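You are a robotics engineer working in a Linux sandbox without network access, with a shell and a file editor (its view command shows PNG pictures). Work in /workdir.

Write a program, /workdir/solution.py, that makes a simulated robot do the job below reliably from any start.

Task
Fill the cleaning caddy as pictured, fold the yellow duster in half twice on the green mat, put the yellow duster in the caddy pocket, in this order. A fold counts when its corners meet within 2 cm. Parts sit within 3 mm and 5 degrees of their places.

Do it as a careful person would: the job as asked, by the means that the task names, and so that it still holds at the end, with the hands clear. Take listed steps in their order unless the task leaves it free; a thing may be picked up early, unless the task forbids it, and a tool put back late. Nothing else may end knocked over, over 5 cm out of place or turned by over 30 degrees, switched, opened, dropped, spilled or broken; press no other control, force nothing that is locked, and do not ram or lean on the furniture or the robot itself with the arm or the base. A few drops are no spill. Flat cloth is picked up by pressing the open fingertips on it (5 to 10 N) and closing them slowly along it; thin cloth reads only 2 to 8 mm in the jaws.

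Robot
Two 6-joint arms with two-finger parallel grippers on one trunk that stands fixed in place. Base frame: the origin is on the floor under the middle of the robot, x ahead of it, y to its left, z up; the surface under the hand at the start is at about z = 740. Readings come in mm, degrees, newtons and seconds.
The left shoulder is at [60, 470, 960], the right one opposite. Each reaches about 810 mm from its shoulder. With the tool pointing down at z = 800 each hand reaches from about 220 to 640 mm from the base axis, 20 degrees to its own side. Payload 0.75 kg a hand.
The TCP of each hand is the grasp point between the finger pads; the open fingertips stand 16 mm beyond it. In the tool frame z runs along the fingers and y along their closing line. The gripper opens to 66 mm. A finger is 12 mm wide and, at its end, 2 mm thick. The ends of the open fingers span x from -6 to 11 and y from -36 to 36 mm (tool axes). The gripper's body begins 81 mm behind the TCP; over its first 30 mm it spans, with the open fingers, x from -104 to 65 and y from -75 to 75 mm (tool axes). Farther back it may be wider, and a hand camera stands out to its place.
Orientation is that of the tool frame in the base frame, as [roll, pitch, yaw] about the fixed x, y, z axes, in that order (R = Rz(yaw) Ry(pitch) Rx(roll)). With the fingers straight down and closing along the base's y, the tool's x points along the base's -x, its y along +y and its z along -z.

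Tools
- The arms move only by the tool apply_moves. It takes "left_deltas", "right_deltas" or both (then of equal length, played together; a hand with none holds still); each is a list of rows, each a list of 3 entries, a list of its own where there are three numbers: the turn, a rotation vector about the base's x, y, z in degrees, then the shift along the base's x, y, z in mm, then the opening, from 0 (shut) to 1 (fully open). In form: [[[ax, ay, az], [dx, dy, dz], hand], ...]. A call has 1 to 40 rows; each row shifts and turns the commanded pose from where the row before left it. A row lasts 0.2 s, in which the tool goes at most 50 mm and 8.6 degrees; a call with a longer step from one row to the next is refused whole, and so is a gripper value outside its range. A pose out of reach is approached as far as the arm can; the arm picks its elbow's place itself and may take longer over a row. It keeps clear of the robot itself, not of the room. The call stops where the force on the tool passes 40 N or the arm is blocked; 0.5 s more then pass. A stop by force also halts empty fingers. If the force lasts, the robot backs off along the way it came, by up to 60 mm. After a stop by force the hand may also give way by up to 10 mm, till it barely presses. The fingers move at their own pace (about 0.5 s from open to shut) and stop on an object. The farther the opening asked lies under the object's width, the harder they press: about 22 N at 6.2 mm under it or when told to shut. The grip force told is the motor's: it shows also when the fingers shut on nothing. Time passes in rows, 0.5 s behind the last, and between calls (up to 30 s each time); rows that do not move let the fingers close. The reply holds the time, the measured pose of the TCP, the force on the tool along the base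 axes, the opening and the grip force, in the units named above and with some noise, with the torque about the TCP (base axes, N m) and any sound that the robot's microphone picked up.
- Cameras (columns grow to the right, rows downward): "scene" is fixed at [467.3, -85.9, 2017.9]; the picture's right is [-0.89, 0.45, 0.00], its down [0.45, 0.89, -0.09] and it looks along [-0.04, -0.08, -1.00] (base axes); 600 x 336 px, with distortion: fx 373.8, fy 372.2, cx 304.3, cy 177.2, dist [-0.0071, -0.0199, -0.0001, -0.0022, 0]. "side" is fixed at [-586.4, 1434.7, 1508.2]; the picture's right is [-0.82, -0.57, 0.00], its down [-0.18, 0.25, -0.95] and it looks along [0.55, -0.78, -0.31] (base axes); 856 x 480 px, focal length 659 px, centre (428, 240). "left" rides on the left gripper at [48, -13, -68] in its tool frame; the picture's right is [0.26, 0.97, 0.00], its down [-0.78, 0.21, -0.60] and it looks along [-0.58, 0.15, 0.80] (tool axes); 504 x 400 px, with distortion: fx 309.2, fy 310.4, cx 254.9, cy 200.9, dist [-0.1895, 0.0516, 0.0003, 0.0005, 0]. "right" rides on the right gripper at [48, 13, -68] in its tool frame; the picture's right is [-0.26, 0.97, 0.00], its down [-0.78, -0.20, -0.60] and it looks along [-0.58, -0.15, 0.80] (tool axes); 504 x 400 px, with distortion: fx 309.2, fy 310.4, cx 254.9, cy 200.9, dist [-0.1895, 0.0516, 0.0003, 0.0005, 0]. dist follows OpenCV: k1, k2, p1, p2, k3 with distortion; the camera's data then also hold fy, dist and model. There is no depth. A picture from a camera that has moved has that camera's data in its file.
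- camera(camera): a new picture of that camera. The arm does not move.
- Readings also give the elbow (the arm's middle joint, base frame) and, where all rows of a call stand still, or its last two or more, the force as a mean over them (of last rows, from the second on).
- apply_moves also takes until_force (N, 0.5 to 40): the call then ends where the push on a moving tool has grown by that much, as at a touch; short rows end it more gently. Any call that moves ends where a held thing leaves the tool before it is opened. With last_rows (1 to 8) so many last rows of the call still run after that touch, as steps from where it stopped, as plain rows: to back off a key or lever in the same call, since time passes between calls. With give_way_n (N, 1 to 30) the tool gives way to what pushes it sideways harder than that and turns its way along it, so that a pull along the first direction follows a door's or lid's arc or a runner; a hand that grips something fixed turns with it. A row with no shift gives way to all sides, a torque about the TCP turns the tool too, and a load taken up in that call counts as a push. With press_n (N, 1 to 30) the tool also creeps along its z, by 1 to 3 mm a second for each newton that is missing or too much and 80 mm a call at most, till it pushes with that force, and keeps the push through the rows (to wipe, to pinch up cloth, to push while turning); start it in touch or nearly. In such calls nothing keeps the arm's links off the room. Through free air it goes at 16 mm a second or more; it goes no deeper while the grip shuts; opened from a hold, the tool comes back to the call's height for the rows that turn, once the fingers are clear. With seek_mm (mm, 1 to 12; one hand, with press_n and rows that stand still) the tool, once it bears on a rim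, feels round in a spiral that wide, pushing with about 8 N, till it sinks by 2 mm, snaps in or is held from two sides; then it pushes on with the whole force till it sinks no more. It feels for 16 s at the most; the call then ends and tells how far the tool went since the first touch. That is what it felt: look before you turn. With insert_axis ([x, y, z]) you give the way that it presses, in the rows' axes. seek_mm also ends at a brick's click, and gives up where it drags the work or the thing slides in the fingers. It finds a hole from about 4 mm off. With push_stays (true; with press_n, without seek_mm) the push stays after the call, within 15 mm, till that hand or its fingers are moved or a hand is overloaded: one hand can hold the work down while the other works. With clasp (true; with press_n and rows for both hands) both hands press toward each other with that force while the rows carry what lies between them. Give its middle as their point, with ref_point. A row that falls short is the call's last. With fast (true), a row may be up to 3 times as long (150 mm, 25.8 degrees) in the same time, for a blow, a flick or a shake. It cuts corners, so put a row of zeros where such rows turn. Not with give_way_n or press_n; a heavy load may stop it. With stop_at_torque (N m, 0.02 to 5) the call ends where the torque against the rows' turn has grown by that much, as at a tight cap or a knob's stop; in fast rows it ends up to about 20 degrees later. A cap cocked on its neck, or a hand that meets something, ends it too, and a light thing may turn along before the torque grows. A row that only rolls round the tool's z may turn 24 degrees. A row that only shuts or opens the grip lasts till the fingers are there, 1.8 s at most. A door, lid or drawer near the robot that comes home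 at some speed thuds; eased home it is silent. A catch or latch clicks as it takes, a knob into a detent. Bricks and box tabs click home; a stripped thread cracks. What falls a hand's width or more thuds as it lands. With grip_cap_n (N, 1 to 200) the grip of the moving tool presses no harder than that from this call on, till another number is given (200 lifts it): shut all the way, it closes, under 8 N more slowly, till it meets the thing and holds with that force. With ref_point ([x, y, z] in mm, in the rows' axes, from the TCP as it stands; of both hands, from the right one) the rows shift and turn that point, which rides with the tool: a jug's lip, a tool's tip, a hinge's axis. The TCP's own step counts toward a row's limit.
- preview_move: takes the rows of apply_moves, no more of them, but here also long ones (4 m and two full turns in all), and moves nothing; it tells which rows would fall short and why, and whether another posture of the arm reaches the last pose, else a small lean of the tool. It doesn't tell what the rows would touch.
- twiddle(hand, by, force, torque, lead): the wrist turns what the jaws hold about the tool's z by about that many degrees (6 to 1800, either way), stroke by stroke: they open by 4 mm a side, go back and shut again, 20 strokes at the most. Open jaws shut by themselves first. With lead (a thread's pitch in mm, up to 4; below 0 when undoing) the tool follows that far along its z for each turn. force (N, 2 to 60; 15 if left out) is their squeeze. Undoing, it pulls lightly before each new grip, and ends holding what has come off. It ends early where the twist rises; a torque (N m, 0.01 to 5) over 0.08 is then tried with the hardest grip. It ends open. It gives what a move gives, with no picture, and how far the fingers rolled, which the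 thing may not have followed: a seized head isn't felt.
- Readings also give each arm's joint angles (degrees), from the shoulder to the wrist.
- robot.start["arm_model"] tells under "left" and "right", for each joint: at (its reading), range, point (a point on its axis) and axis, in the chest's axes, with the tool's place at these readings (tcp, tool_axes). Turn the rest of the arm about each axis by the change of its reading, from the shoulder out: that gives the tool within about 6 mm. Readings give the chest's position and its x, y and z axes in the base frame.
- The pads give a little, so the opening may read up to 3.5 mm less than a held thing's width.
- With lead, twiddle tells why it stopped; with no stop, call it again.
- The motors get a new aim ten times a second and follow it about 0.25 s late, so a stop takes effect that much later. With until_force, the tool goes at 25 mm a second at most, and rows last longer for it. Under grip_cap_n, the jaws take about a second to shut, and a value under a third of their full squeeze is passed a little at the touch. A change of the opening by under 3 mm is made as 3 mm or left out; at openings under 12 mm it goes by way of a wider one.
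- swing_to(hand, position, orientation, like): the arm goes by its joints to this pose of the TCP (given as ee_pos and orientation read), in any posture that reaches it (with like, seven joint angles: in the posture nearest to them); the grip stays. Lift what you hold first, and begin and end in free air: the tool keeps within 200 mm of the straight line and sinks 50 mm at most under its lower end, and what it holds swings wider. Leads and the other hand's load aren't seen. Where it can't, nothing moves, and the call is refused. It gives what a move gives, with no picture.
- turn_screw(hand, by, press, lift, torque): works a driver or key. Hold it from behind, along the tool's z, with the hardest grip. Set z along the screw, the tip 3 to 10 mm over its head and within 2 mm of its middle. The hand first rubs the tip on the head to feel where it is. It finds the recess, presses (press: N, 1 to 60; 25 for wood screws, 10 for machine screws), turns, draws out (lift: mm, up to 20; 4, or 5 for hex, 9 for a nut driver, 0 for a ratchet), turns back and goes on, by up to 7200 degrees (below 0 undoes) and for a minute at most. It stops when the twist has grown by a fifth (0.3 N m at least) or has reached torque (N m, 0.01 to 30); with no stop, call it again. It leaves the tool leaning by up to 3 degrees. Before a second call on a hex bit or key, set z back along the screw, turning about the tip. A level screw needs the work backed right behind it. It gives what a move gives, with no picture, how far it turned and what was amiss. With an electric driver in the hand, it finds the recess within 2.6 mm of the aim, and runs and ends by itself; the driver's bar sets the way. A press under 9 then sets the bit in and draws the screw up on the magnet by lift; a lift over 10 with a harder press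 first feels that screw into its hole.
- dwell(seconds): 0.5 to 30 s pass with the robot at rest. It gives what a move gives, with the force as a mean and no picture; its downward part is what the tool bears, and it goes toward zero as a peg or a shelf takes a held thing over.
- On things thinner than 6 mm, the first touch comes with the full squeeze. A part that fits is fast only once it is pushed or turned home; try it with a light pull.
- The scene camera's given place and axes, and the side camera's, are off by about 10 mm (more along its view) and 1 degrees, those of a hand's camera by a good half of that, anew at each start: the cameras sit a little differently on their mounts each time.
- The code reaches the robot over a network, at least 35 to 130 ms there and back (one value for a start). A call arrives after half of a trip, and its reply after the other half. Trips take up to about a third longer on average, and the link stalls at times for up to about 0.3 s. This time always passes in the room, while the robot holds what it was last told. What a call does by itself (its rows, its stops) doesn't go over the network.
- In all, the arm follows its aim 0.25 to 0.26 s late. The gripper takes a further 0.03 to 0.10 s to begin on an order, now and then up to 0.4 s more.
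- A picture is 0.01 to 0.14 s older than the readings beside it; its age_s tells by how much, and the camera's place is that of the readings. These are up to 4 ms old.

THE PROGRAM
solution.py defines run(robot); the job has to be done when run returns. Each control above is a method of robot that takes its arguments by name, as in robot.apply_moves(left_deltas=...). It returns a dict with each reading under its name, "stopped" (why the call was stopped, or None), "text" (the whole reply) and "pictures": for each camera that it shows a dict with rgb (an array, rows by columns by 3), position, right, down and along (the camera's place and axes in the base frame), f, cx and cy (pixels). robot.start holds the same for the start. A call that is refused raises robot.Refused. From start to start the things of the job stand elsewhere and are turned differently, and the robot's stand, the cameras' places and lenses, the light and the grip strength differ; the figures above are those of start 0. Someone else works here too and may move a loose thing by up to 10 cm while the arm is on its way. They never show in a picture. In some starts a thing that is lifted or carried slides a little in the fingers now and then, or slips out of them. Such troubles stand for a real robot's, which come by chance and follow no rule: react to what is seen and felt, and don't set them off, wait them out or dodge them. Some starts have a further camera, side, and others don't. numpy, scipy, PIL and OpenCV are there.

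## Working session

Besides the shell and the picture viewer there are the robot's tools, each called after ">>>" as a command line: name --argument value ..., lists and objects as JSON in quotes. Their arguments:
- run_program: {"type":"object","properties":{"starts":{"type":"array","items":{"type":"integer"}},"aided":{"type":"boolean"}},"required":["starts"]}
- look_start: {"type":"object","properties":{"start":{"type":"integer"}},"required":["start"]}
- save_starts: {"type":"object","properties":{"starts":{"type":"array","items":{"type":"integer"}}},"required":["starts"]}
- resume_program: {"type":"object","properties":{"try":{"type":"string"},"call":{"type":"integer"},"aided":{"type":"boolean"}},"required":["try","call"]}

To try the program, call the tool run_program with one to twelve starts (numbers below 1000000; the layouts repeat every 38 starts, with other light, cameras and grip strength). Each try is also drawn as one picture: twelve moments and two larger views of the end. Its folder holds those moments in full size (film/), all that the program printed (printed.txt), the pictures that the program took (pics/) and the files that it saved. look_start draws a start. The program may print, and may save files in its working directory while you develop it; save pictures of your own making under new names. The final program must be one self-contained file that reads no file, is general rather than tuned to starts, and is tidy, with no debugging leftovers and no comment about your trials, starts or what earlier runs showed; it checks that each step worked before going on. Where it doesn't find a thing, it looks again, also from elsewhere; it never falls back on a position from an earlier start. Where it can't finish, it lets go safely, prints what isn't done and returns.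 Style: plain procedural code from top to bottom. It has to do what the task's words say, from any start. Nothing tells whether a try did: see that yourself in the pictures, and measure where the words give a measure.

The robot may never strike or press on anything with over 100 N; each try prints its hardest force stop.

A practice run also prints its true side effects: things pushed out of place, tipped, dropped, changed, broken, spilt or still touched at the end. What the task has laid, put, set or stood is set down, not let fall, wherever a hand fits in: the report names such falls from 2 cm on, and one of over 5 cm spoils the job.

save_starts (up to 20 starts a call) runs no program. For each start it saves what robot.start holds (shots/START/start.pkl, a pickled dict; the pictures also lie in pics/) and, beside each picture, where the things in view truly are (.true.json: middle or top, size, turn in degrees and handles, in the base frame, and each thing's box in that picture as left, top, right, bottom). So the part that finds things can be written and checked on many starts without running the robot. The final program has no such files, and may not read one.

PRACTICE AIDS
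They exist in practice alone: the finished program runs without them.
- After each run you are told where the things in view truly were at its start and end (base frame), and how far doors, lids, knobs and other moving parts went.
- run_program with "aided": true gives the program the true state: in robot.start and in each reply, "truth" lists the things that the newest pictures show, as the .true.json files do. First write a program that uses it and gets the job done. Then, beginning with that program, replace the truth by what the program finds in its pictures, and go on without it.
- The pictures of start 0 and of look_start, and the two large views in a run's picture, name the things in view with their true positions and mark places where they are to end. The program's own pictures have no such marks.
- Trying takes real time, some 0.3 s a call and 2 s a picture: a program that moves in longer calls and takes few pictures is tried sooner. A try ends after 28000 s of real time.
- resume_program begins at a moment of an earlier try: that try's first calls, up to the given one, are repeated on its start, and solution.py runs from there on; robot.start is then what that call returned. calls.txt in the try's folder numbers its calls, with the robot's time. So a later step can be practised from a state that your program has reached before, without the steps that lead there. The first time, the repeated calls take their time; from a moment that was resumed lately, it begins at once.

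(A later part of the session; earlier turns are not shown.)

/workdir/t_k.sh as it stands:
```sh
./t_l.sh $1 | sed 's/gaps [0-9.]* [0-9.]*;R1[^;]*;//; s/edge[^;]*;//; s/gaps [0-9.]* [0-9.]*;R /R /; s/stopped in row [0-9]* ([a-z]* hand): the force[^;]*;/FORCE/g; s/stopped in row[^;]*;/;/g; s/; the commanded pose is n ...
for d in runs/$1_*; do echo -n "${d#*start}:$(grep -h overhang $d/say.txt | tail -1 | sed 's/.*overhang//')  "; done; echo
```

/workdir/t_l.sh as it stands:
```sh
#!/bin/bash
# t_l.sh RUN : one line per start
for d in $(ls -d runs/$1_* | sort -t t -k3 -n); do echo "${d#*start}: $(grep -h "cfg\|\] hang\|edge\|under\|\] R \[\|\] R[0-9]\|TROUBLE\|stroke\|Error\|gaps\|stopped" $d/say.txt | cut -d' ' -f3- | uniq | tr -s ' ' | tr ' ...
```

>>> run_program --starts '[168,155,162,154,170,175,2,1,9,19,22,7]' --aided true

```text
start 168: the program ran to its end; ended at 178 s after 53 calls; force stops 0; side effects: none; picture: runs/060_start168/film.png
truly, at the start (base frame, mm): cleaning caddy middle [643.0, -500.0, 753.0], turned 93.0 degrees; contact spray can middle [596.0, 102.0, 792.0], turned -62.0 degrees; key polish bottle middle [652.0, 298.0, 788.0], turned 128.0 degrees; swab tube middle [688.0, 204.0, 782.0], turned -22.0 degrees; key brush middle [485.0, 140.0, 786.0], turned -177.0 degrees; head cleaner bottle middle [680.0, 138.0, 775.0], turned 133.0 degrees; fader grease pot middle [395.0, 326.0, 763.0], turned 31.0 degrees; dust blower middle [574.0, 210.0, 794.0], turned -172.0 degrees; cleaning cassette box middle [422.0, 219.0, 773.0], turned -88.0 degrees; screen wipes pack middle [417.0, 117.0, 770.0], turned 65.0 degrees; yellow duster middle [511.0, -136.0, 743.0], its own corners [[354.0, -2.0, 743.0], [376.0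, -282.0, 744.0], [659.0, -265.0, 743.0], [637.0, 15.0, 743.0]], 100% lying open; green mat top [510.0, -135.0, 742.0], turned -90.0 degrees; caddy pocket top [716.0, -496.0, 746.0], turned 93.0 degrees; yellow patch plug middle [393.0, 584.0, 745.0], turned -177.0 degrees; yellow patch plug middle [437.0, 584.0, 745.0], turned -176.0 degrees; modular synth middle [540.0, 755.0, 772.0], turned -90.0 degrees
truly, at the end (base frame, mm): cleaning caddy middle [643.0, -500.0, 753.0], turned 93.0 degrees; contact spray can middle [596.0, 102.0, 792.0], turned -62.0 degrees; key polish bottle middle [652.0, 298.0, 788.0], turned 128.0 degrees; swab tube middle [688.0, 204.0, 782.0], turned -22.0 degrees; key brush middle [485.0, 140.0, 786.0], turned -177.0 degrees; head cleaner bottle middle [680.0, 138.0, 775.0], turned 133.0 degrees; fader grease pot middle [395.0, 326.0, 763.0], turned 31.0 degrees; dust blower middle [574.0, 210.0, 794.0], turned -172.0 degrees; cleaning cassette box middle [422.0, 219.0, 773.0], turned -88.0 degrees; screen wipes pack middle [417.0, 117.0, 770.0], turned 65.0 degrees; yellow duster middle [742.0, -486.0, 758.0], its own corners [[663.0, -508.0, 747.0], [666.0, -536.0, 748.0], [658.0, -527.0, 747.0], [665.0, -510.0, 749.0]], 24% lying open; green mat top [510.0, -135.0, 742.0], turned -90.0 degrees; caddy pocket top [716.0, -496.0, 746.0], turned 93.0 degrees; yellow patch plug middle [393.0, 584.0, 745.0], turned -177.0 degrees; yellow patch plug middle [437.0, 584.0, 745.0], turned -176.0 degrees; yellow patch lead middle [415.0, 487.0, 742.0]
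Mishap: the duster does not lie neatly in the pocket

start 155: the program ran to its end; ended at 192 s after 60 calls; force stops 0; side effects: none; picture: runs/060_start155/film.png
truly, at the start (base frame, mm): cleaning caddy middle [472.0, -455.0, 753.0], turned 103.0 degrees; contact spray can middle [559.0, 207.0, 792.0], turned -19.0 degrees; key polish bottle middle [347.0, 202.0, 788.0], turned 78.0 degrees; swab tube middle [651.0, 319.0, 782.0], turned 174.0 degrees; key brush middle [601.0, 141.0, 786.0], turned 38.0 degrees; head cleaner bottle middle [280.0, 218.0, 775.0], turned 117.0 degrees; fader grease pot middle [336.0, 336.0, 763.0], turned -179.0 degrees; dust blower middle [642.0, 230.0, 794.0], turned -72.0 degrees; cleaning cassette box middle [528.0, 308.0, 773.0], turned -57.0 degrees; screen wipes pack middle [411.0, 190.0, 770.0], turned -113.0 degrees; yellow duster middle [470.0, -66.0, 743.0], its own corners [[320.0, 75.0, 743.0], [328.0, -206.0, 744.0], [612.0, -202.0, 743.0], [603.0, 79.0, 743.0]], 100% lying open; green mat top [460.0, -85.0, 742.0], turned -90.0 degrees; caddy pocket top [543.0, -438.0, 746.0], turned 103.0 degrees; caddy leaflet middle [738.0, -78.0, 873.0], turned -91.0 degrees
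truly, at the end (base frame, mm): cleaning caddy middle [472.0, -455.0, 753.0], turned 103.0 degrees; contact spray can middle [559.0, 207.0, 792.0], turned -19.0 degrees; key polish bottle middle [347.0, 202.0, 788.0], turned 78.0 degrees; swab tube middle [651.0, 319.0, 782.0], turned 174.0 degrees; key brush middle [601.0, 141.0, 786.0], turned 38.0 degrees; head cleaner bottle middle [280.0, 218.0, 775.0], turned 117.0 degrees; fader grease pot middle [336.0, 336.0, 763.0], turned -179.0 degrees; dust blower middle [642.0, 230.0, 794.0], turned -72.0 degrees; cleaning cassette box middle [528.0, 308.0, 773.0], turned -57.0 degrees; screen wipes pack middle [411.0, 190.0, 770.0], turned -113.0 degrees; yellow duster middle [315.0, -154.0, 749.0], its own corners [[237.0, -98.0, 741.0], [237.0, -127.0, 744.0], [227.0, -138.0, 740.0], [234.0, -136.0, 740.0]], 26% lying open; green mat top [460.0, -85.0, 742.0], turned -90.0 degrees; caddy pocket top [543.0, -438.0, 746.0], turned 103.0 degrees; yellow patch plug middle [343.0, 634.0, 745.0], turned -177.0 degrees; yellow patch plug middle [387.0, 634.0, 745.0], turned -176.0 degrees; yellow patch lead middle [365.0, 537.0, 742.0]
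Mishap: the duster's lowest layer was not caught
Mishap: the duster's lowest layer was not caught

start 162: the program ran to its end; ended at 194 s after 59 calls; force stops 0; side effects: none; picture: runs/060_start162/film.png
truly, at the start (base frame, mm): cleaning caddy middle [443.0, -311.0, 753.0], turned -96.0 degrees; contact spray can middle [368.0, 250.0, 792.0], turned 6.0 degrees; key polish bottle middle [639.0, 492.0, 788.0], turned -37.0 degrees; swab tube middle [292.0, 253.0, 782.0], turned 145.0 degrees; key brush middle [758.0, 355.0, 786.0], turned -107.0 degrees; head cleaner bottle middle [435.0, 260.0, 775.0], turned 7.0 degrees; fader grease pot middle [651.0, 317.0, 763.0], turned -16.0 degrees; dust blower middle [539.0, 456.0, 794.0], turned 82.0 degrees; cleaning cassette box middle [513.0, 307.0, 773.0], turned -86.0 degrees; screen wipes pack middle [394.0, 375.0, 770.0], turned -65.0 degrees; yellow duster middle [479.0, 5.0, 743.0], its own corners [[324.0, 141.0, 743.0], [342.0, -139.0, 744.0], [625.0, -126.0, 743.0], [607.0, 154.0, 743.0]], 100% lying open; green mat top [460.0, 15.0, 742.0], turned -90.0 degrees; caddy pocket top [370.0, -304.0, 746.0], turned -96.0 degrees; yellow patch plug middle [343.0, 734.0, 745.0], turned -177.0 degrees; yellow patch plug middle [387.0, 734.0, 745.0], turned -176.0 degrees; yellow patch lead middle [365.0, 637.0, 742.0]
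truly, at the end (base frame, mm): cleaning caddy middle [443.0, -311.0, 753.0], turned -96.0 degrees; contact spray can middle [368.0, 250.0, 792.0], turned 6.0 degrees; key polish bottle middle [639.0, 492.0, 788.0], turned -37.0 degrees; swab tube middle [292.0, 253.0, 782.0], turned 145.0 degrees; key brush middle [758.0, 355.0, 786.0], turned -107.0 degrees; head cleaner bottle middle [435.0, 260.0, 775.0], turned 7.0 degrees; fader grease pot middle [651.0, 317.0, 763.0], turned -16.0 degrees; dust blower middle [539.0, 456.0, 794.0], turned 82.0 degrees; cleaning cassette box middle [513.0, 307.0, 773.0], turned -86.0 degrees; screen wipes pack middle [394.0, 375.0, 770.0], turned -65.0 degrees; yellow duster middle [378.0, -309.0, 752.0], its own corners [[328.0, -237.0, 747.0], [304.0, -253.0, 748.0], [306.0, -246.0, 748.0], [310.0, -252.0, 747.0]], 27% lying open; green mat top [460.0, 15.0, 742.0], turned -90.0 degrees; caddy pocket top [370.0, -304.0, 746.0], turned -96.0 degrees; yellow patch lead middle [365.0, 637.0, 742.0]; yellow patch plug middle [343.0, 734.0, 745.0], turned -177.0 degrees; yellow patch plug middle [387.0, 734.0, 745.0], turned -176.0 degrees
Mishap: the duster's lowest layer was not caught

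start 154: the program ran to its end; ended at 202 s after 64 calls; force stops 0; side effects: none; picture: runs/060_start154/film.png
truly, at the start (base frame, mm): cleaning caddy middle [475.0, -413.0, 753.0], turned 97.0 degrees; contact spray can middle [777.0, 230.0, 792.0], turned 134.0 degrees; key polish bottle middle [531.0, 404.0, 788.0], turned -45.0 degrees; swab tube middle [747.0, 389.0, 782.0], turned 0.0 degrees; key brush middle [536.0, 268.0, 786.0], turned 174.0 degrees; head cleaner bottle middle [594.0, 229.0, 775.0], turned -6.0 degrees; fader grease pot middle [611.0, 324.0, 763.0], turned 71.0 degrees; dust blower middle [357.0, 399.0, 794.0], turned 70.0 degrees; cleaning cassette box middle [460.0, 236.0, 773.0], turned -110.0 degrees; screen wipes pack middle [439.0, 324.0, 770.0], turned 158.0 degrees; yellow duster middle [511.0, -36.0, 743.0], its own corners [[354.0, 98.0, 743.0], [376.0, -182.0, 744.0], [659.0, -165.0, 743.0], [637.0, 115.0, 743.0]], 100% lying open; green mat top [510.0, -35.0, 742.0], turned -90.0 degrees; caddy pocket top [548.0, -404.0, 746.0], turned 97.0 degrees; yellow patch plug middle [393.0, 684.0, 745.0], turned -177.0 degrees; yellow patch plug middle [437.0, 684.0, 745.0], turned -176.0 degrees; yellow patch lead middle [415.0, 587.0, 742.0]
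truly, at the end (base frame, mm): cleaning caddy middle [475.0, -413.0, 753.0], turned 97.0 degrees; contact spray can middle [777.0, 230.0, 792.0], turned 134.0 degrees; key polish bottle middle [531.0, 404.0, 788.0], turned -45.0 degrees; swab tube middle [747.0, 389.0, 782.0], turned 0.0 degrees; key brush middle [536.0, 268.0, 786.0], turned 174.0 degrees; head cleaner bottle middle [594.0, 229.0, 775.0], turned -6.0 degrees; fader grease pot middle [611.0, 324.0, 763.0], turned 71.0 degrees; dust blower middle [357.0, 399.0, 794.0], turned 70.0 degrees; cleaning cassette box middle [460.0, 236.0, 773.0], turned -110.0 degrees; screen wipes pack middle [439.0, 324.0, 770.0], turned 158.0 degrees; yellow duster middle [541.0, -408.0, 755.0], its own corners [[475.0, -344.0, 747.0], [469.0, -361.0, 759.0], [464.0, -360.0, 750.0], [482.0, -386.0, 747.0]], 25% lying open; green mat top [510.0, -35.0, 742.0], turned -90.0 degrees; caddy pocket top [548.0, -404.0, 746.0], turned 97.0 degrees; yellow patch plug middle [393.0, 684.0, 745.0], turned -177.0 degrees; yellow patch lead middle [415.0, 587.0, 742.0]; yellow patch plug middle [437.0, 684.0, 745.0], turned -176.0 degrees
Mishap: the duster's lowest layer was not caught

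start 170: the program ran to its end; ended at 195 s after 58 calls; force stops 0; side effects: none; picture: runs/060_start170/film.png
truly, at the start (base frame, mm): cleaning caddy middle [494.0, -403.0, 754.0], turned -173.0 degrees; contact spray can middle [699.0, 207.0, 792.0], turned -84.0 degrees; key polish bottle middle [694.0, 271.0, 788.0], turned -34.0 degrees; swab tube middle [631.0, 362.0, 782.0], turned -159.0 degrees; key brush middle [514.0, 349.0, 786.0], turned -107.0 degrees; head cleaner bottle middle [459.0, 350.0, 775.0], turned -42.0 degrees; fader grease pot middle [371.0, 222.0, 763.0], turned 136.0 degrees; dust blower middle [486.0, 217.0, 794.0], turned -28.0 degrees; cleaning cassette box middle [312.0, 327.0, 773.0], turned -48.0 degrees; screen wipes pack middle [600.0, 292.0, 770.0], turned 99.0 degrees; yellow duster middle [461.0, -36.0, 743.0], its own corners [[304.0, 98.0, 743.0], [326.0, -182.0, 744.0], [609.0, -165.0, 743.0], [587.0, 115.0, 743.0]], 100% lying open; green mat top [460.0, -35.0, 742.0], turned -90.0 degrees; caddy pocket top [485.0, -330.0, 747.0], turned -173.0 degrees; caddy leaflet middle [745.0, -44.0, 873.0], turned -91.0 degrees; orange patch lead middle [455.0, 512.0, 742.0]; purple patch lead middle [545.0, 512.0, 742.0]
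truly, at the end (base frame, mm): cleaning caddy middle [494.0, -403.0, 754.0], turned -173.0 degrees; contact spray can middle [699.0, 207.0, 792.0], turned -84.0 degrees; key polish bottle middle [694.0, 271.0, 788.0], turned -34.0 degrees; swab tube middle [631.0, 362.0, 782.0], turned -159.0 degrees; key brush middle [514.0, 349.0, 786.0], turned -107.0 degrees; head cleaner bottle middle [459.0, 350.0, 775.0], turned -42.0 degrees; fader grease pot middle [371.0, 222.0, 763.0], turned 136.0 degrees; dust blower middle [486.0, 217.0, 794.0], turned -28.0 degrees; cleaning cassette box middle [312.0, 327.0, 773.0], turned -48.0 degrees; screen wipes pack middle [600.0, 292.0, 770.0], turned 99.0 degrees; yellow duster middle [481.0, -335.0, 756.0], its own corners [[413.0, -268.0, 749.0], [409.0, -285.0, 760.0], [407.0, -286.0, 753.0], [427.0, -316.0, 751.0]], 26% lying open; green mat top [460.0, -35.0, 742.0], turned -90.0 degrees; caddy pocket top [485.0, -330.0, 747.0], turned -173.0 degrees; yellow patch plug middle [343.0, 684.0, 745.0], turned -177.0 degrees; yellow patch lead middle [365.0, 587.0, 742.0]; yellow patch plug middle [387.0, 684.0, 745.0], turned -176.0 degrees
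Mishap: the duster's lowest layer was not caught

start 175: the program ran to its end; ended at 185 s after 56 calls; force stops 0; side effects: care cloth is still touched; picture: runs/060_start175/film.png
truly, at the start (base frame, mm): cleaning caddy middle [445.0, -397.0, 753.0], turned -88.0 degrees; contact spray can middle [428.0, 225.0, 792.0], turned -55.0 degrees; key polish bottle middle [324.0, 210.0, 788.0], turned 58.0 degrees; swab tube middle [487.0, 259.0, 782.0], turned 95.0 degrees; key brush middle [703.0, 208.0, 786.0], turned 179.0 degrees; head cleaner bottle middle [582.0, 425.0, 775.0], turned -60.0 degrees; fader grease pot middle [584.0, 343.0, 763.0], turned -160.0 degrees; dust blower middle [583.0, 219.0, 794.0], turned -102.0 degrees; cleaning cassette box middle [376.0, 317.0, 773.0], turned -55.0 degrees; screen wipes pack middle [254.0, 311.0, 770.0], turned -109.0 degrees; yellow duster middle [406.0, -12.0, 743.0], its own corners [[254.0, 127.0, 743.0], [266.0, -154.0, 744.0], [550.0, -146.0, 743.0], [537.0, 135.0, 743.0]], 100% lying open; green mat top [410.0, -35.0, 742.0], turned -90.0 degrees; caddy pocket top [371.0, -400.0, 746.0], turned -88.0 degrees; caddy leaflet middle [694.0, -47.0, 873.0], turned -91.0 degrees; orange patch lead middle [405.0, 512.0, 742.0]
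truly, at the end (base frame, mm): cleaning caddy middle [445.0, -397.0, 753.0], turned -88.0 degrees; contact spray can middle [428.0, 225.0, 792.0], turned -55.0 degrees; key polish bottle middle [324.0, 210.0, 788.0], turned 58.0 degrees; swab tube middle [487.0, 259.0, 782.0], turned 95.0 degrees; key brush middle [703.0, 208.0, 786.0], turned 179.0 degrees; head cleaner bottle middle [582.0, 425.0, 775.0], turned -60.0 degrees; fader grease pot middle [584.0, 343.0, 763.0], turned -160.0 degrees; dust blower middle [583.0, 219.0, 794.0], turned -102.0 degrees; cleaning cassette box middle [376.0, 317.0, 773.0], turned -55.0 degrees; screen wipes pack middle [254.0, 311.0, 770.0], turned -109.0 degrees; yellow duster middle [305.0, -138.0, 749.0], its own corners [[224.0, -93.0, 743.0], [223.0, -110.0, 773.0], [218.0, -114.0, 760.0], [221.0, -112.0, 743.0]], 25% lying open; green mat top [410.0, -35.0, 742.0], turned -90.0 degrees; caddy pocket top [371.0, -400.0, 746.0], turned -88.0 degrees; yellow patch lead middle [315.0, 587.0, 742.0]; orange patch plug middle [383.0, 609.0, 745.0], turned -177.0 degrees; orange patch lead middle [405.0, 512.0, 742.0]
Mishap: the duster's lowest layer was not caught
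Mishap: an arm fell short of its goal

start 2: the program ran to its end; ended at 171 s after 51 calls; force stops 0; side effects: none; picture: runs/060_start2/film.png
truly, at the start (base frame, mm): cleaning caddy middle [476.0, -413.0, 753.0], turned 97.0 degrees; contact spray can middle [777.0, 230.0, 792.0], turned 134.0 degrees; key polish bottle middle [531.0, 404.0, 788.0], turned -45.0 degrees; swab tube middle [747.0, 389.0, 782.0], turned 0.0 degrees; key brush middle [536.0, 268.0, 786.0], turned 174.0 degrees; head cleaner bottle middle [593.0, 230.0, 775.0], turned -6.0 degrees; fader grease pot middle [611.0, 324.0, 763.0], turned 71.0 degrees; dust blower middle [357.0, 399.0, 794.0], turned 70.0 degrees; cleaning cassette box middle [460.0, 236.0, 773.0], turned -110.0 degrees; screen wipes pack middle [439.0, 324.0, 770.0], turned 158.0 degrees; yellow duster middle [511.0, -36.0, 743.0], its own corners [[354.0, 98.0, 743.0], [376.0, -182.0, 744.0], [659.0, -165.0, 743.0], [637.0, 115.0, 743.0]], 100% lying open; green mat top [510.0, -35.0, 742.0], turned -90.0 degrees; caddy pocket top [548.0, -403.0, 746.0], turned 97.0 degrees; yellow patch plug middle [393.0, 684.0, 745.0], turned -177.0 degrees; yellow patch plug middle [437.0, 684.0, 745.0], turned -176.0 degrees; yellow patch lead middle [415.0, 587.0, 742.0]
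truly, at the end (base frame, mm): cleaning caddy middle [476.0, -413.0, 753.0], turned 97.0 degrees; contact spray can middle [777.0, 230.0, 792.0], turned 134.0 degrees; key polish bottle middle [531.0, 404.0, 788.0], turned -45.0 degrees; swab tube middle [747.0, 389.0, 782.0], turned 0.0 degrees; key brush middle [536.0, 268.0, 786.0], turned 174.0 degrees; head cleaner bottle middle [593.0, 230.0, 775.0], turned -6.0 degrees; fader grease pot middle [611.0, 324.0, 763.0], turned 71.0 degrees; dust blower middle [357.0, 399.0, 794.0], turned 70.0 degrees; cleaning cassette box middle [460.0, 236.0, 773.0], turned -110.0 degrees; screen wipes pack middle [439.0, 324.0, 770.0], turned 158.0 degrees; yellow duster middle [567.0, -400.0, 752.0], its own corners [[509.0, -331.0, 747.0], [491.0, -351.0, 752.0], [488.0, -349.0, 747.0], [499.0, -341.0, 747.0]], 28% lying open; green mat top [510.0, -35.0, 742.0], turned -90.0 degrees; caddy pocket top [548.0, -403.0, 746.0], turned 97.0 degrees; yellow patch plug middle [393.0, 684.0, 745.0], turned -177.0 degrees; yellow patch lead middle [415.0, 587.0, 742.0]; yellow patch plug middle [437.0, 684.0, 745.0], turned -176.0 degrees

start 1: the program ran to its end; ended at 165 s after 48 calls; force stops 2, the hardest at 40 N; side effects: care cloth is still touched; picture: runs/060_start1/film.png
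truly, at the start (base frame, mm): cleaning caddy middle [454.0, -427.0, 753.0], turned 91.0 degrees; contact spray can middle [535.0, 214.0, 792.0], turned -46.0 degrees; key polish bottle middle [466.0, 107.0, 788.0], turned 100.0 degrees; swab tube middle [693.0, 181.0, 782.0], turned 66.0 degrees; key brush middle [515.0, 309.0, 786.0], turned 68.0 degrees; head cleaner bottle middle [622.0, 248.0, 775.0], turned 74.0 degrees; fader grease pot middle [319.0, 132.0, 763.0], turned -145.0 degrees; dust blower middle [622.0, 160.0, 794.0], turned 43.0 degrees; cleaning cassette box middle [337.0, 254.0, 773.0], turned -65.0 degrees; screen wipes pack middle [390.0, 117.0, 770.0], turned 102.0 degrees; yellow duster middle [461.0, -136.0, 743.0], its own corners [[304.0, -2.0, 743.0], [326.0, -282.0, 744.0], [609.0, -265.0, 743.0], [587.0, 15.0, 743.0]], 100% lying open; green mat top [460.0, -135.0, 742.0], turned -90.0 degrees; caddy pocket top [527.0, -427.0, 746.0], turned 91.0 degrees; yellow patch plug middle [387.0, 584.0, 745.0], turned -176.0 degrees; yellow patch plug middle [343.0, 584.0, 745.0], turned -177.0 degrees; modular synth middle [490.0, 755.0, 772.0], turned -90.0 degrees
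truly, at the end (base frame, mm): cleaning caddy middle [454.0, -427.0, 753.0], turned 91.0 degrees; contact spray can middle [535.0, 214.0, 792.0], turned -46.0 degrees; key polish bottle middle [466.0, 107.0, 788.0], turned 100.0 degrees; swab tube middle [693.0, 181.0, 782.0], turned 66.0 degrees; key brush middle [515.0, 309.0, 786.0], turned 68.0 degrees; head cleaner bottle middle [622.0, 248.0, 775.0], turned 74.0 degrees; fader grease pot middle [319.0, 132.0, 763.0], turned -145.0 degrees; dust blower middle [622.0, 160.0, 794.0], turned 43.0 degrees; cleaning cassette box middle [337.0, 254.0, 773.0], turned -65.0 degrees; screen wipes pack middle [390.0, 117.0, 770.0], turned 102.0 degrees; yellow duster middle [362.0, -134.0, 748.0], its own corners [[281.0, -86.0, 743.0], [276.0, -104.0, 762.0], [272.0, -104.0, 743.0], [278.0, -104.0, 743.0]], 26% lying open; green mat top [460.0, -135.0, 742.0], turned -90.0 degrees; caddy pocket top [527.0, -427.0, 746.0], turned 91.0 degrees; yellow patch plug middle [343.0, 584.0, 745.0], turned -177.0 degrees; yellow patch plug middle [387.0, 584.0, 745.0], turned -176.0 degrees; yellow patch lead middle [365.0, 487.0, 742.0]
Mishap: stopped in row 10 (right hand): the force on the tool passed its limit at 40 N (the readings are from after the stop); the commanded pose is now the measured one
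Mishap: stopped in row 11 (right hand): the force on the tool passed its limit at 40 N (the readings are from after the stop); the commanded pose is now the measured one

start 9: the program ran to its end; ended at 172 s after 50 calls; force stops 0; side effects: none; picture: runs/060_start9/film.png
truly, at the start (base frame, mm): cleaning caddy middle [548.0, -442.0, 753.0], turned 100.0 degrees; contact spray can middle [321.0, 179.0, 792.0], turned 97.0 degrees; key polish bottle middle [556.0, 334.0, 788.0], turned 69.0 degrees; swab tube middle [721.0, 346.0, 782.0], turned -73.0 degrees; key brush middle [720.0, 283.0, 786.0], turned -155.0 degrees; head cleaner bottle middle [601.0, 258.0, 775.0], turned 149.0 degrees; fader grease pot middle [306.0, 303.0, 763.0], turned 7.0 degrees; dust blower middle [519.0, 171.0, 794.0], turned -111.0 degrees; cleaning cassette box middle [453.0, 266.0, 773.0], turned -44.0 degrees; screen wipes pack middle [298.0, 122.0, 771.0], turned -138.0 degrees; yellow duster middle [438.0, -76.0, 743.0], its own corners [[281.0, 58.0, 743.0], [303.0, -223.0, 744.0], [587.0, -204.0, 743.0], [564.0, 76.0, 743.0]], 100% lying open; green mat top [460.0, -85.0, 742.0], turned -90.0 degrees; caddy pocket top [621.0, -429.0, 746.0], turned 100.0 degrees; yellow patch plug middle [343.0, 634.0, 745.0], turned -177.0 degrees; yellow patch plug middle [387.0, 634.0, 745.0], turned -176.0 degrees; modular synth middle [490.0, 805.0, 772.0], turned -90.0 degrees
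truly, at the end (base frame, mm): cleaning caddy middle [548.0, -442.0, 753.0], turned 100.0 degrees; contact spray can middle [321.0, 179.0, 792.0], turned 97.0 degrees; key polish bottle middle [556.0, 334.0, 788.0], turned 69.0 degrees; swab tube middle [721.0, 346.0, 782.0], turned -73.0 degrees; key brush middle [720.0, 283.0, 786.0], turned -155.0 degrees; head cleaner bottle middle [601.0, 258.0, 775.0], turned 149.0 degrees; fader grease pot middle [306.0, 303.0, 763.0], turned 7.0 degrees; dust blower middle [519.0, 171.0, 794.0], turned -111.0 degrees; cleaning cassette box middle [453.0, 266.0, 773.0], turned -44.0 degrees; screen wipes pack middle [298.0, 122.0, 771.0], turned -138.0 degrees; yellow duster middle [634.0, -421.0, 752.0], its own corners [[563.0, -369.0, 747.0], [547.0, -379.0, 753.0], [546.0, -376.0, 747.0], [558.0, -375.0, 748.0]], 27% lying open; green mat top [460.0, -85.0, 742.0], turned -90.0 degrees; caddy pocket top [621.0, -429.0, 746.0], turned 100.0 degrees; yellow patch plug middle [343.0, 634.0, 745.0], turned -177.0 degrees; yellow patch plug middle [387.0, 634.0, 745.0], turned -176.0 degrees; yellow patch lead middle [365.0, 537.0, 742.0]

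start 19: the program ran to its end; ended at 197 s after 65 calls; force stops 0; side effects: none; picture: runs/060_start19/film.png
truly, at the start (base frame, mm): cleaning caddy middle [528.0, -528.0, 753.0], turned -82.0 degrees; contact spray can middle [281.0, 149.0, 792.0], turned 72.0 degrees; key polish bottle middle [514.0, 255.0, 788.0], turned 165.0 degrees; swab tube middle [446.0, 125.0, 782.0], turned 69.0 degrees; key brush middle [517.0, 108.0, 786.0], turned 135.0 degrees; head cleaner bottle middle [569.0, 129.0, 775.0], turned 9.0 degrees; fader grease pot middle [626.0, 246.0, 763.0], turned -4.0 degrees; dust blower middle [378.0, 120.0, 794.0], turned -99.0 degrees; cleaning cassette box middle [456.0, 211.0, 773.0], turned -86.0 degrees; screen wipes pack middle [404.0, 190.0, 770.0], turned -125.0 degrees; yellow duster middle [454.0, -145.0, 743.0], its own corners [[304.0, -3.0, 743.0], [311.0, -284.0, 744.0], [595.0, -282.0, 743.0], [588.0, -1.0, 743.0]], 100% lying open; green mat top [460.0, -135.0, 742.0], turned -90.0 degrees; caddy pocket top [455.0, -538.0, 746.0], turned -82.0 degrees; yellow patch plug middle [387.0, 584.0, 745.0], turned -176.0 degrees; yellow patch plug middle [343.0, 584.0, 745.0], turned -177.0 degrees; modular synth middle [490.0, 755.0, 772.0], turned -90.0 degrees
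truly, at the end (base frame, mm): cleaning caddy middle [528.0, -528.0, 753.0], turned -82.0 degrees; contact spray can middle [281.0, 149.0, 792.0], turned 72.0 degrees; key polish bottle middle [514.0, 255.0, 788.0], turned 165.0 degrees; swab tube middle [446.0, 125.0, 782.0], turned 69.0 degrees; key brush middle [517.0, 108.0, 786.0], turned 135.0 degrees; head cleaner bottle middle [569.0, 129.0, 775.0], turned 9.0 degrees; fader grease pot middle [626.0, 246.0, 763.0], turned -4.0 degrees; dust blower middle [378.0, 120.0, 794.0], turned -99.0 degrees; cleaning cassette box middle [456.0, 211.0, 773.0], turned -86.0 degrees; screen wipes pack middle [404.0, 190.0, 770.0], turned -125.0 degrees; yellow duster middle [326.0, -146.0, 748.0], its own corners [[232.0, -133.0, 741.0], [239.0, -126.0, 744.0], [239.0, -147.0, 744.0], [238.0, -146.0, 742.0]], 27% lying open; green mat top [460.0, -135.0, 742.0], turned -90.0 degrees; caddy pocket top [455.0, -538.0, 746.0], turned -82.0 degrees; yellow patch plug middle [343.0, 584.0, 745.0], turned -177.0 degrees; yellow patch plug middle [387.0, 584.0, 745.0], turned -176.0 degrees; yellow patch lead middle [365.0, 487.0, 742.0]
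Mishap: the duster's lowest layer was not caught
Mishap: the duster's lowest layer was not caught

start 22: the program ran to its end; ended at 208 s after 61 calls; force stops 0; side effects: none; picture: runs/060_start22/film.png
truly, at the start (base frame, mm): cleaning caddy middle [495.0, -355.0, 753.0], turned -76.0 degrees; contact spray can middle [596.0, 337.0, 792.0], turned 48.0 degrees; key polish bottle middle [492.0, 408.0, 788.0], turned -14.0 degrees; swab tube middle [599.0, 433.0, 782.0], turned 35.0 degrees; key brush middle [703.0, 279.0, 786.0], turned 42.0 degrees; head cleaner bottle middle [428.0, 326.0, 775.0], turned -176.0 degrees; fader grease pot middle [308.0, 259.0, 763.0], turned -23.0 degrees; dust blower middle [685.0, 468.0, 794.0], turned 156.0 degrees; cleaning cassette box middle [297.0, 394.0, 773.0], turned -74.0 degrees; screen wipes pack middle [517.0, 243.0, 770.0], turned -168.0 degrees; yellow duster middle [448.0, 44.0, 743.0], its own corners [[297.0, 185.0, 743.0], [307.0, -96.0, 744.0], [590.0, -92.0, 743.0], [581.0, 189.0, 743.0]], 100% lying open; green mat top [460.0, 15.0, 742.0], turned -90.0 degrees; caddy pocket top [423.0, -374.0, 746.0], turned -76.0 degrees; yellow patch plug middle [343.0, 734.0, 745.0], turned -177.0 degrees; yellow patch plug middle [387.0, 734.0, 745.0], turned -176.0 degrees; yellow patch lead middle [365.0, 637.0, 742.0]
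truly, at the end (base frame, mm): cleaning caddy middle [495.0, -355.0, 753.0], turned -76.0 degrees; contact spray can middle [596.0, 337.0, 792.0], turned 48.0 degrees; key polish bottle middle [492.0, 408.0, 788.0], turned -14.0 degrees; swab tube middle [599.0, 433.0, 782.0], turned 35.0 degrees; key brush middle [703.0, 279.0, 786.0], turned 42.0 degrees; head cleaner bottle middle [428.0, 326.0, 775.0], turned -176.0 degrees; fader grease pot middle [308.0, 259.0, 763.0], turned -23.0 degrees; dust blower middle [685.0, 468.0, 794.0], turned 156.0 degrees; cleaning cassette box middle [297.0, 394.0, 773.0], turned -74.0 degrees; screen wipes pack middle [517.0, 243.0, 770.0], turned -168.0 degrees; yellow duster middle [435.0, -372.0, 753.0], its own corners [[361.0, -315.0, 747.0], [354.0, -328.0, 756.0], [353.0, -331.0, 747.0], [387.0, -365.0, 750.0]], 27% lying open; green mat top [460.0, 15.0, 742.0], turned -90.0 degrees; caddy pocket top [423.0, -374.0, 746.0], turned -76.0 degrees; yellow patch lead middle [365.0, 637.0, 742.0]; yellow patch plug middle [343.0, 734.0, 745.0], turned -177.0 degrees; yellow patch plug middle [387.0, 734.0, 745.0], turned -176.0 degrees
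Mishap: the duster's lowest layer was not caught

start 7: the program ran to its end; ended at 191 s after 61 calls; force stops 1, the hardest at 40 N; side effects: none; picture: runs/060_start7/film.png
truly, at the start (base frame, mm): cleaning caddy middle [473.0, -357.0, 753.0], turned -84.0 degrees; contact spray can middle [543.0, 362.0, 792.0], turned 81.0 degrees; key polish bottle middle [475.0, 301.0, 788.0], turned -53.0 degrees; swab tube middle [368.0, 369.0, 782.0], turned -47.0 degrees; key brush middle [684.0, 293.0, 786.0], turned 179.0 degrees; head cleaner bottle middle [593.0, 316.0, 775.0], turned 91.0 degrees; fader grease pot middle [294.0, 228.0, 763.0], turned -141.0 degrees; dust blower middle [317.0, 438.0, 794.0], turned -31.0 degrees; cleaning cassette box middle [452.0, 413.0, 773.0], turned -81.0 degrees; screen wipes pack middle [392.0, 285.0, 770.0], turned 8.0 degrees; yellow duster middle [481.0, 5.0, 743.0], its own corners [[325.0, 140.0, 743.0], [345.0, -140.0, 744.0], [628.0, -125.0, 743.0], [608.0, 155.0, 743.0]], 100% lying open; green mat top [460.0, 15.0, 742.0], turned -90.0 degrees; caddy pocket top [400.0, -365.0, 746.0], turned -84.0 degrees
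truly, at the end (base frame, mm): cleaning caddy middle [473.0, -357.0, 753.0], turned -84.0 degrees; contact spray can middle [543.0, 362.0, 792.0], turned 81.0 degrees; key polish bottle middle [475.0, 301.0, 788.0], turned -53.0 degrees; swab tube middle [368.0, 369.0, 782.0], turned -47.0 degrees; key brush middle [684.0, 293.0, 786.0], turned 179.0 degrees; head cleaner bottle middle [593.0, 316.0, 775.0], turned 91.0 degrees; fader grease pot middle [294.0, 228.0, 763.0], turned -141.0 degrees; dust blower middle [317.0, 438.0, 794.0], turned -31.0 degrees; cleaning cassette box middle [452.0, 413.0, 773.0], turned -81.0 degrees; screen wipes pack middle [392.0, 285.0, 770.0], turned 8.0 degrees; yellow duster middle [409.0, -359.0, 752.0], its own corners [[340.0, -302.0, 747.0], [332.0, -312.0, 753.0], [327.0, -307.0, 748.0], [331.0, -310.0, 747.0]], 26% lying open; green mat top [460.0, 15.0, 742.0], turned -90.0 degrees; caddy pocket top [400.0, -365.0, 746.0], turned -84.0 degrees; yellow patch lead middle [365.0, 637.0, 742.0]; yellow patch plug middle [343.0, 734.0, 745.0], turned -177.0 degrees; yellow patch plug middle [387.0, 734.0, 745.0], turned -176.0 degrees
Mishap: stopped in row 10 (right hand): the force on the tool passed its limit at 40 N (the readings are from after the stop); the commanded pose is now the measured one
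```

```bash
cd /workdir; ./t_k.sh 060; cat /tmp/f2.txt; cat t_c2.py; cat t_v5.py
```

```text
9: cfg 0;R [ 6 11 4] [-6 -2 -4] z749 max 12;gaps 6.1;under 0.30 [ 63. 104. 85. 70.];hang [-8. 10. -5. -7.] 3.5;R3 [ 6 18 18] [-4 -2 -5] z753 max 20
168: cfg 0;R [ 7 12 8] [-6 1 -5] z750 max 13;gaps 7.0;under 0.14 [68. 98. 87. 81.];hang [-24. 3. -8. -10.] 3.4;R3 [ 1 20 25] [ -3 -2 -13] z749 max 28;R [ 1 20 25] [ -3 -2 -13] z749 max 28;TROUBLE the duster does not lie neatly in the pocket;
170: cfg 0;R [ 9 12 5] [-9 -5 -8] z749 max 13;gaps 6.8;under 0.00 [ 1. 91. 85. 65.];TROUBLE the duster's lowest layer was not caught;R [2 9 7] [-60 -19 -17] z751 max 60;gaps 8.7;under 0.24 [70. 96. 94. 77.];hang [-8. 25. 22. 4.] 6.8;R3 [-5 9 7] [-50 -17 -16] z760 max 50;
19: cfg 1;pinch stopped ;R [ 5 11 1] [-10 -4 1] z749 max 13;gaps 4.7;under 0.01 [ 1. 86. 85. 3.];TROUBLE the duster's lowest layer was not caught;R [ 5 14 1] [-11 -17 2] z746 max 23;gaps 7.6;under 0.03 [77. 89. 86. 84.];TROUBLE the duster's lowest layer was not caught;
155: cfg 1;R [6 9 3] [-5 -2 -2] z749 max 10;gaps 2.6;under 0.03 [ 1. 87. 77. 2.];TROUBLE the duster's lowest layer was not caught;R [ 8 22 20] [ -6 -13 -13] z747 max 26;gaps 5.9;under 0.00 [ -1. 106. 94. 82.];TROUBLE the duster's lowest layer was not caught;
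175: cfg 1;R [3 9 1] [ 0 -2 -5] z749 max 10;gaps 6.9;under 0.00 [ 1. 108. 78. 3.];TROUBLE the duster's lowest layer was not caught;R [ 4 12 10] [-4 -8 -8] z749 max 14;gaps 4.3;lead stopped an arm fell short of its goal;TROUBLE an arm fell short of its goal;
2: cfg 2;R [ 8 11 6] [ -4 -6 -10] z749 max 13;gaps 7.0;under 0.34 [58. 89. 88. 75.];hang [-34. 16. 3. -19.] 3.5;R3 [11 23 20] [ -9 -16 -18] z752 max 28
22: cfg 2;R [ 7 11 4] [-6 -2 -3] z749 max 11;gaps 8.3;under 0.00 [ 1. 93. 78. 46.];TROUBLE the duster's lowest layer was not caught;R [-5 11 6] [-65 -37 -14] z760 max 66;gaps 7.8;under 0.38 [ 78. 104. 94. 79.];hang [10. 31. 21. 6.] 7.5;R3 [-10 12 11] [-55 -13 -10] z756 max 56;
162: cfg 2;R [ 8 13 7] [-6 0 -4] z750 max 13;gaps 7.2;under 0.00 [ 1. 98. 91. 56.];TROUBLE the duster's lowest layer was not caught;R [11 13 8] [-33 -22 -23] z746 max 35;gaps 7.8;under 0.21 [ 68. 113. 95. 72.];hang [ 0. 38. 19. 0.] 6.0;R3 [18 22 24] [-14 -8 -15] z748 max 29;
1: cfg 3;R [ 8 13 6] [-10 -6 -8] z749 max 14;pinch stopped FORCE;TROUBLE FORCE;R [10 15 13] [-11 -8 -10] z750 max 18;pinch stopped FORCE;TROUBLE FORCE;
7: cfg 3;R [ 5 10 4] [-3 -2 -7] z749 max 10;pinch stopped FORCE;TROUBLE FORCE;R [ 5 10 7] [-5 -1 -6] z750 max 12;gaps 4.8;under 0.72 [72. 96. 83. 74.];hang [ 5. 22. 10. 6.] 4.6;R3 [10 14 10] [-6 -2 -8] z753 max 14;
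154: cfg 3;R [ 7 10 4] [-7 1 -4] z749 max 10;gaps 8.6;under 0.00 [ 1. 71. 67. 34.];TROUBLE the duster's lowest layer was not caught;R [-4 7 -2] [-45 -8 -6] z749 max 45;gaps 6.6;under 0.16 [83. 92. 83. 76.];hang [-5. 17. 6. 2.] 4.6;R3 [ 2 14 9] [-43 -13 -15] z759 max 43;
1: 289  154: 275  155: 322  162: 215  168: 25  170: 193  175: 258  19: 417  2: 3  22: 279  7: 269  9: -4  
0 [ 496. -529.  766.] -92.0
430 -125 ['XXX']
430 -115 ['plan 10.0 room 35 [36.  0.] [0. 0.] [ 0  0  0  0  0 50 50 45']
430 -106 ['plan 9.9 room 35 [36.  0.] [0. 0.] [ 0  0  0  0  0 50 50 45 ']
430 -95 ['plan 9.8 room 35 [36.  0.] [0. 0.] [ 0  0  0  0  0 50 50 45 ']
415 -115 ['plan 10.4 room 26 [30.  0.] [-3.  0.] [ 0  5  0  0  0 50 50 ']
445 -115 ['plan 10.1 room 35 [36.  0.] [0. 0.] [ 0  5  0  0  0 50 50 45']
34 [ 476. -510.  766.] -75.0
430 -125 ['XXX']
430 -115 ['plan 10.2 room 34 [36.  0.] [0. 0.] [ 0  0  0  0  0 50 50 45']
430 -106 ['plan 10.0 room 34 [36.  0.] [0. 0.] [ 0  0  0  0  0 50 50 45']
430 -95 ['plan 10.0 room 34 [36.  0.] [0. 0.] [ 0  0  0  0  0 50 50 45']
415 -115 ['plan 10.7 room 26 [30.  0.] [-3.  0.] [ 0  5  0  0  0 50 50 ']
445 -115 ['plan 10.3 room 34 [36.  0.] [0. 0.] [ 0  5  0  0  0 50 50 45']
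from dev import *
for s in sys.argv[2:]:
    L=pickle.load(open(f'runs/{sys.argv[1]}_start{s}/log.pkl','rb')); print(s); F=None; last=None
    for e in L:
        if e['tag']=='yellow duster 3':
            D=[t for t in e['reply'].get('truth',[]) if t['name']=='yellow duster']
            if not D: continue
            b=pickle.loads(e['state']); note_readings(b,e['reply']) if 'right_ee_pos' in e['reply'] else 0
            T=np.array(D[0]['own_corners'],float)
            if F is None: F=rot_z(heading(-b['duster']['away'])); O=at_height(T[0],742)
            X=((T-O)@F*[1,-1,1])[[0,3,2,1]].round().astype(int)
            if last is None or (X!=last).any(): print('  ',e['n'],'tipz %.0f'%tip_of(b,'right')[2],'gap',b['right']['gap'],X.tolist(),D[0].get('top_z'))
            last=X
from dev import *
ims=[]
for s in sys.argv[2:]:
    L=pickle.load(open(f'runs/{sys.argv[1]}_start{s}/log.pkl','rb'))
    E=[e for e in L if e['tag']=='yellow duster 3' and e['call']=='camera' and 'right' in e['reply']['pictures']]
    e=E[0]; b=pickle.loads(e['state']); v=view_of(b,'right',e['reply']['pictures']['right'])
    out=-b['duster']['away']; tip=tip_of(b,'right'); held=at_height(tip+25*out,742)
    g=ground((-60,-80),(60,40),.4,0)
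    rgb=sample(v['rgb'],project(v,held+g@rot_z(heading(out)).T))
    im=np.clip(rgb*1.2,0,255).astype(np.uint8).copy()
    for k in range(0,300,50): cv2.line(im,(0,k),(8,k),(255,0,0),1); cv2.line(im,(k,0),(k,8),(255,0,0),1)
    cv2.circle(im,(200,150),3,(255,0,0),-1)
    cv2.putText(im,s,(5,295),0,.8,(255,0,0),2); ims.append(im)
n=(len(ims)+1)//2
cv2.imwrite('/tmp/v.png',np.vstack([np.hstack(ims[:n]),np.hstack(ims[-n:])])[...,::-1])
```

```bash
cd /workdir && cat t_l.sh; ls -d runs/* | sed 's/_start.*//' | uniq -c | tail -22; for r in 047 048 049 050 051 052 053 054 055 056; do echo "== $r $(tail -12 $(ls -d runs/${r}_* | head -1)/solution.py | grep -h 'CFG.update\|dict(' | cut -c1-230)"; done; diff src_bak_ctx11/p9_cloth.py src/p9_cloth.py
```

```text
#!/bin/bash
# t_l.sh RUN : one line per start
for d in $(ls -d runs/$1_* | sort -t t -k3 -n); do echo "${d#*start}: $(grep -h "cfg\|\] hang\|edge\|under\|\] R \[\|\] R[0-9]\|TROUBLE\|stroke\|Error\|gaps\|stopped" $d/say.txt | cut -d' ' -f3- | uniq | tr -s ' ' | tr '\n' ';')"; done | sed 's/;R \[[^;]*overhang -\?[0-9]\?[0-9];$//' | sed 's/ overhang [0-9-]*//g' | sort -t' ' -k3,3 -s
     12 runs/039
     12 runs/040
     12 runs/041
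     12 runs/042
     12 runs/043
     12 runs/044
     12 runs/045
     12 runs/046
     12 runs/047
     12 runs/048
     12 runs/049
     12 runs/050
     12 runs/051
     12 runs/052
     12 runs/053
      1 runs/054
      1 runs/055
     12 runs/056
     12 runs/057
     12 runs/058
     12 runs/059
     12 runs/060
== 047 
== 048 
== 049 
== 050 
== 051 
== 052 
== 053 
== 054 
== 055 
== 056     CFG.update([dict(swing=-45, lat=20, bite=38), dict(swing=-22, lat=10, bite=40), dict(swing=25, lat=-3, bite=44), dict(lat=5, stage=[11, 16, 24])][k])
8,11c8,10
< CFG = {'inset': 15, 'lift': 145, 'slack2': 0, 'leans1': (45, 25), 'leans2': (50, 25), 'bite': 41, 'lat': 4, 'wiggle': [], 'b1': 0, 's1': 0, 'tn': 0, 'tf': 0, 'h': 42, 'end': 25,  # DEV
<        'drape': ((196, 150, 0, 15), (176, 120, 0, 15), (112, 104, .2, 20), (52, 60, .8, 30), (12, 14, 1, 30), (0, 11, 1, 30))}  # DEV
< # The folded duster: how far from its open corner it is held, the opening for that, and how far it then hangs down.
< CORNER_BITE, CORNER_GAP, HANGING = 41., 51., 154.
---
> CFG = {'bite': 43, 'gap': 53, 'lat': 0, 'h': 30, 'press': 6.5, 'towards': 20, 'lean': 5, 'peel': 7, 'x2': -25, 'share': 0}  # DEV
> # The folded duster: the opening with which it is pinched, and how far it then hangs down.
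> EDGE_GAP, HANGING = 53., 102.
156c155
< def pinch(bot, plan, openings, drift=np.zeros(7)):
---
> def pinch(bot, plan, openings, press, drift=np.zeros(7)):
162c161
<     forces = PRESS * np.r_[0, .3, .6, [1] * (len(openings) - 5), .4, 0]
---
>     forces = press * np.r_[0, .3, .6, [1] * (len(openings) - 5), .4, 0]
188c187,188
<             for back, up, share, leeway in CFG['drape']]
---
>             for back, up, share, leeway in ((196, 150, 0, 15), (176, 120, 0, 15), (112, 104, .2, 20),
>                                             (52, 60, .8, 30), (12, 14, 1, 30), (0, 11, 1, 30))]
207c207
<     lifted = middle + CFG['lift'] * UP
---
>     lifted = middle + 145 * UP
222c222
<     pinch(bot, plan, np.linspace(PINCH_GAP, 14, 8))
---
>     pinch(bot, plan, np.linspace(PINCH_GAP, 14, 8), PRESS)
233c233
<     points = {hand: middle - SENSE[hand] * duster['left'] * (DUSTER_HALF - 9) + duster['away'] * (CFG['b1'] - SENSE[hand] * CFG['s1']) for hand in HANDS}
---
>     points = {hand: middle - SENSE[hand] * duster['left'] * (DUSTER_HALF - 9) for hand in HANDS}
235c235
<     plan = plan_halving(bot, points, heading(duster['away']), crease, -5, SLACK, CFG['leans1'])
---
>     plan = plan_halving(bot, points, heading(duster['away']), crease, -5, SLACK, (45, 25))
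246,248c246,247
<     points = {hand: points[hand] + duster['left'] * t for hand, t in zip(HANDS, (CFG['tn'], CFG['tf']))}
<     crease = np.array([max(410, x - 25), np.clip(-100, y - 65, y + 110), MAT_TOP])
<     plan = plan_halving(bot, points, heading(duster['left']), crease, 20, CFG['slack2'], CFG['leans2'])
---
>     crease = np.array([max(410, x + CFG['x2']), np.clip(-100, y - 65, y + 110), MAT_TOP])
>     plan = plan_halving(bot, points, heading(duster['left']), crease, CFG['towards'], 0, (50, 25))
265,266c264,265
< def plan_pocketing(bot, held, outward, lean):
<     """Stations for pinching the folded duster's open corner, carrying it hanging and laying it along the pocket's diagonal."""
---
> def plan_pocketing(bot, start, held, outward):
>     """Stations for pinching the folded duster's open edge, carrying it hanging and laying it along a side of the pocket."""
268,276c267,274
<     lifted = held - outward * 90 + (HANGING + 20) * UP
<     lifting = [(held + outward * (CFG['bite'] + 10) / 2, across, lean, 0), (held - outward * 25 + 70 * UP, across, 0, 30),
<                (lifted, across, 0, 30)]
<     for askew in (0, -12, 12):
<         for diagonal in (45, 135, 225, 315):
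<             towards = heading(bot['caddy'][1][:, 0]) + diagonal + askew
<             swing, along = wrap(towards - across), rot_z(towards)[:, 0]
<             laying = [(pocket + along * (ahead - (CFG['bite'] - 41) * (ahead > 0)) + (up - (CFG['bite'] - 41) * (ahead < 0)) * UP, across + swing, slant, 35) for ahead, up, slant in
<                       ((-102, 209, 0), (-100, 174, 0), (-93, 142, .4 * CFG['end']), (-40, 120, .6 * CFG['end']), (23, max(65, CFG['h'] + 15), .8 * CFG['end']), (50 - CFG['h'] / 3, 7 + CFG['h'], CFG['end']), (60 - CFG['h'] / 3, CFG['h'], CFG['end']))]
---
>     lifted, h = held - outward * 60 + (HANGING + 35) * UP, CFG['h']
>     lifting = [(start, across, CFG['lean'], 0), (held - outward * 25 + 70 * UP, across, 0, 30), (lifted, across, 0, 30)]
>     for askew in (0, -8, 8):
>         for quarter in (0, 90, 180, 270):
>             swing = wrap(heading(bot['caddy'][1][:, 0]) + quarter + askew - heading(outward))
>             along = rot_z(swing) @ outward
>             laying = [(pocket + along * ahead + up * UP, across + swing, slant, 35) for ahead, up, slant in
>                       ((-75, 162, 0), (-75, 120, 0), (-68, 88, 10), (-36, 78, 15), (2, max(42, h + 15), 20), (20 - h / 3, h + 7, 25), (30 - h / 3, h, 25))]
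279c277
<             cost, plan = plan_stations(bot, {'right': lifting + carrying + laying}, CORNER_GAP, 2)
---
>             cost, plan = plan_stations(bot, {'right': lifting + carrying + laying}, EDGE_GAP, 2)
281a280
>             say('plan3 %.1f' % best[0], best[1]['right'][-1, 3:].round())  # DEV
286,287c285,286
< def drop_corner(bot, outward):
<     """Open the right hand so that its outer finger leaves the pleated corner room to unfold."""
---
> def drop_edge(bot, outward):
>     """Open the right hand so that its outer finger leaves the pleated edge room to unfold."""
289c288
<     follow(bot, {'right': [inverse('right', p + outward * aside, R) for aside in (15, 25, 25)]}, {'right': [1]})
---
>     follow(bot, {'right': [inverse('right', p + outward * aside, R) for aside in (8, 12, 12)]}, {'right': [.9]})
291c290
<     move(bot, 'right', *raised('right', p + outward * 25, R, p[2] + 70), 8)
---
>     move(bot, 'right', *raised('right', p + outward * 12, R, p[2] + 70), 8)
295,306c294,301
<     """Carry the folded duster by all four corners, so that they stay together."""
<     outward = unit(duster['left'] - duster['away'])
<     reach = duster['outline'] @ outward
<     apex = duster['outline'][reach > reach.max() - 12].mean(0) - CFG['lat'] * np.cross(UP, outward)
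<     held = at_height(apex + outward * (reach.max() - apex @ outward - CFG['bite']), MAT_TOP + 3)
<     plan = plan_pocketing(bot, held, outward, min(5 + 3 * bot['misses'], 14))
<     say('plan3', plan['right'][-1, 3:].round())  # DEV
<     hover(bot, plan, CFG['bite'] + 10)
<     gap, openings = CFG['bite'] + 10, []
<     for low, back in CFG['wiggle']:
<         openings, gap = np.r_[openings, np.linspace(gap, low, 5), low, back, back], back
<     pinch(bot, plan, np.r_[openings, np.linspace(gap, 14, int((gap - 14) / 5) + 1)], np.r_[-outward * (CFG['bite'] + 10) / 2, 0, 7, 0, 0])
---
>     """Carry the folded duster by all four layers at the middle of its near edge, so that they stay together."""
>     outward = -duster['away']
>     gap = CFG['gap']
>     inner = at_height(edge_point(duster['outline'], duster['corners'][:2].mean(0), -outward, CFG['bite']), MAT_TOP + 3)
>     held = inner + outward * gap * CFG['share']
>     plan = plan_pocketing(bot, inner + outward * gap / 2, held, outward)
>     hover(bot, plan, gap)
>     pinch(bot, plan, np.linspace(gap, 14, 8), CFG['press'], np.r_[held - plan['right'][0, :3], 0, CFG['peel'], 0, 0])
310,315c305,309
<     under = sample(view['rgb'], project(view, at_height(held, MAT_TOP) + ground((-10, -30), (13, 11), 2., 0) @ rot_z(heading(outward)).T))
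<     say('under', is_duster(under).sum(), is_mat(under).sum(), (true_corners(bot)[:, 2] - 742).round() if TRUTH else '')  # DEV
<     if is_duster(under).mean() > .15:
<         bot['misses'] += 1
<         lead(bot, {'right': plan['right'][1::-1] + np.r_[6 * UP, 0, 0, 0, 0]})
<         drop_corner(bot, outward)
---
>     under = sample(view['rgb'], project(view, at_height(held, MAT_TOP) + ground((-15, -45), (6, 46), 2., 0) @ rot_z(heading(outward)).T))
>     say('under %.2f' % is_mat(under).mean(), (true_corners(bot)[:, 2] - 742).round() if TRUTH else '')  # DEV
>     if is_mat(under).mean() < .03:
>         lead(bot, {'right': plan['right'][1::-1] + np.r_[6 * UP - 10 * outward, 0, 0, 0, 0]})
>         drop_edge(bot, outward)
317a312,313
>     look(bot, 'right')  # DEV
>     say('hang', (true_corners(bot)[:, 2] - tip_of(bot, 'right')[2]).round() if TRUTH else '', bot['right']['gap'])  # DEV
319c315
<     drop_corner(bot, unit(at_height(plan['right'][-1] - plan['right'][-2], 0)))
---
>     drop_edge(bot, rot_z(plan['right'][-1, 3])[:, 0])
```

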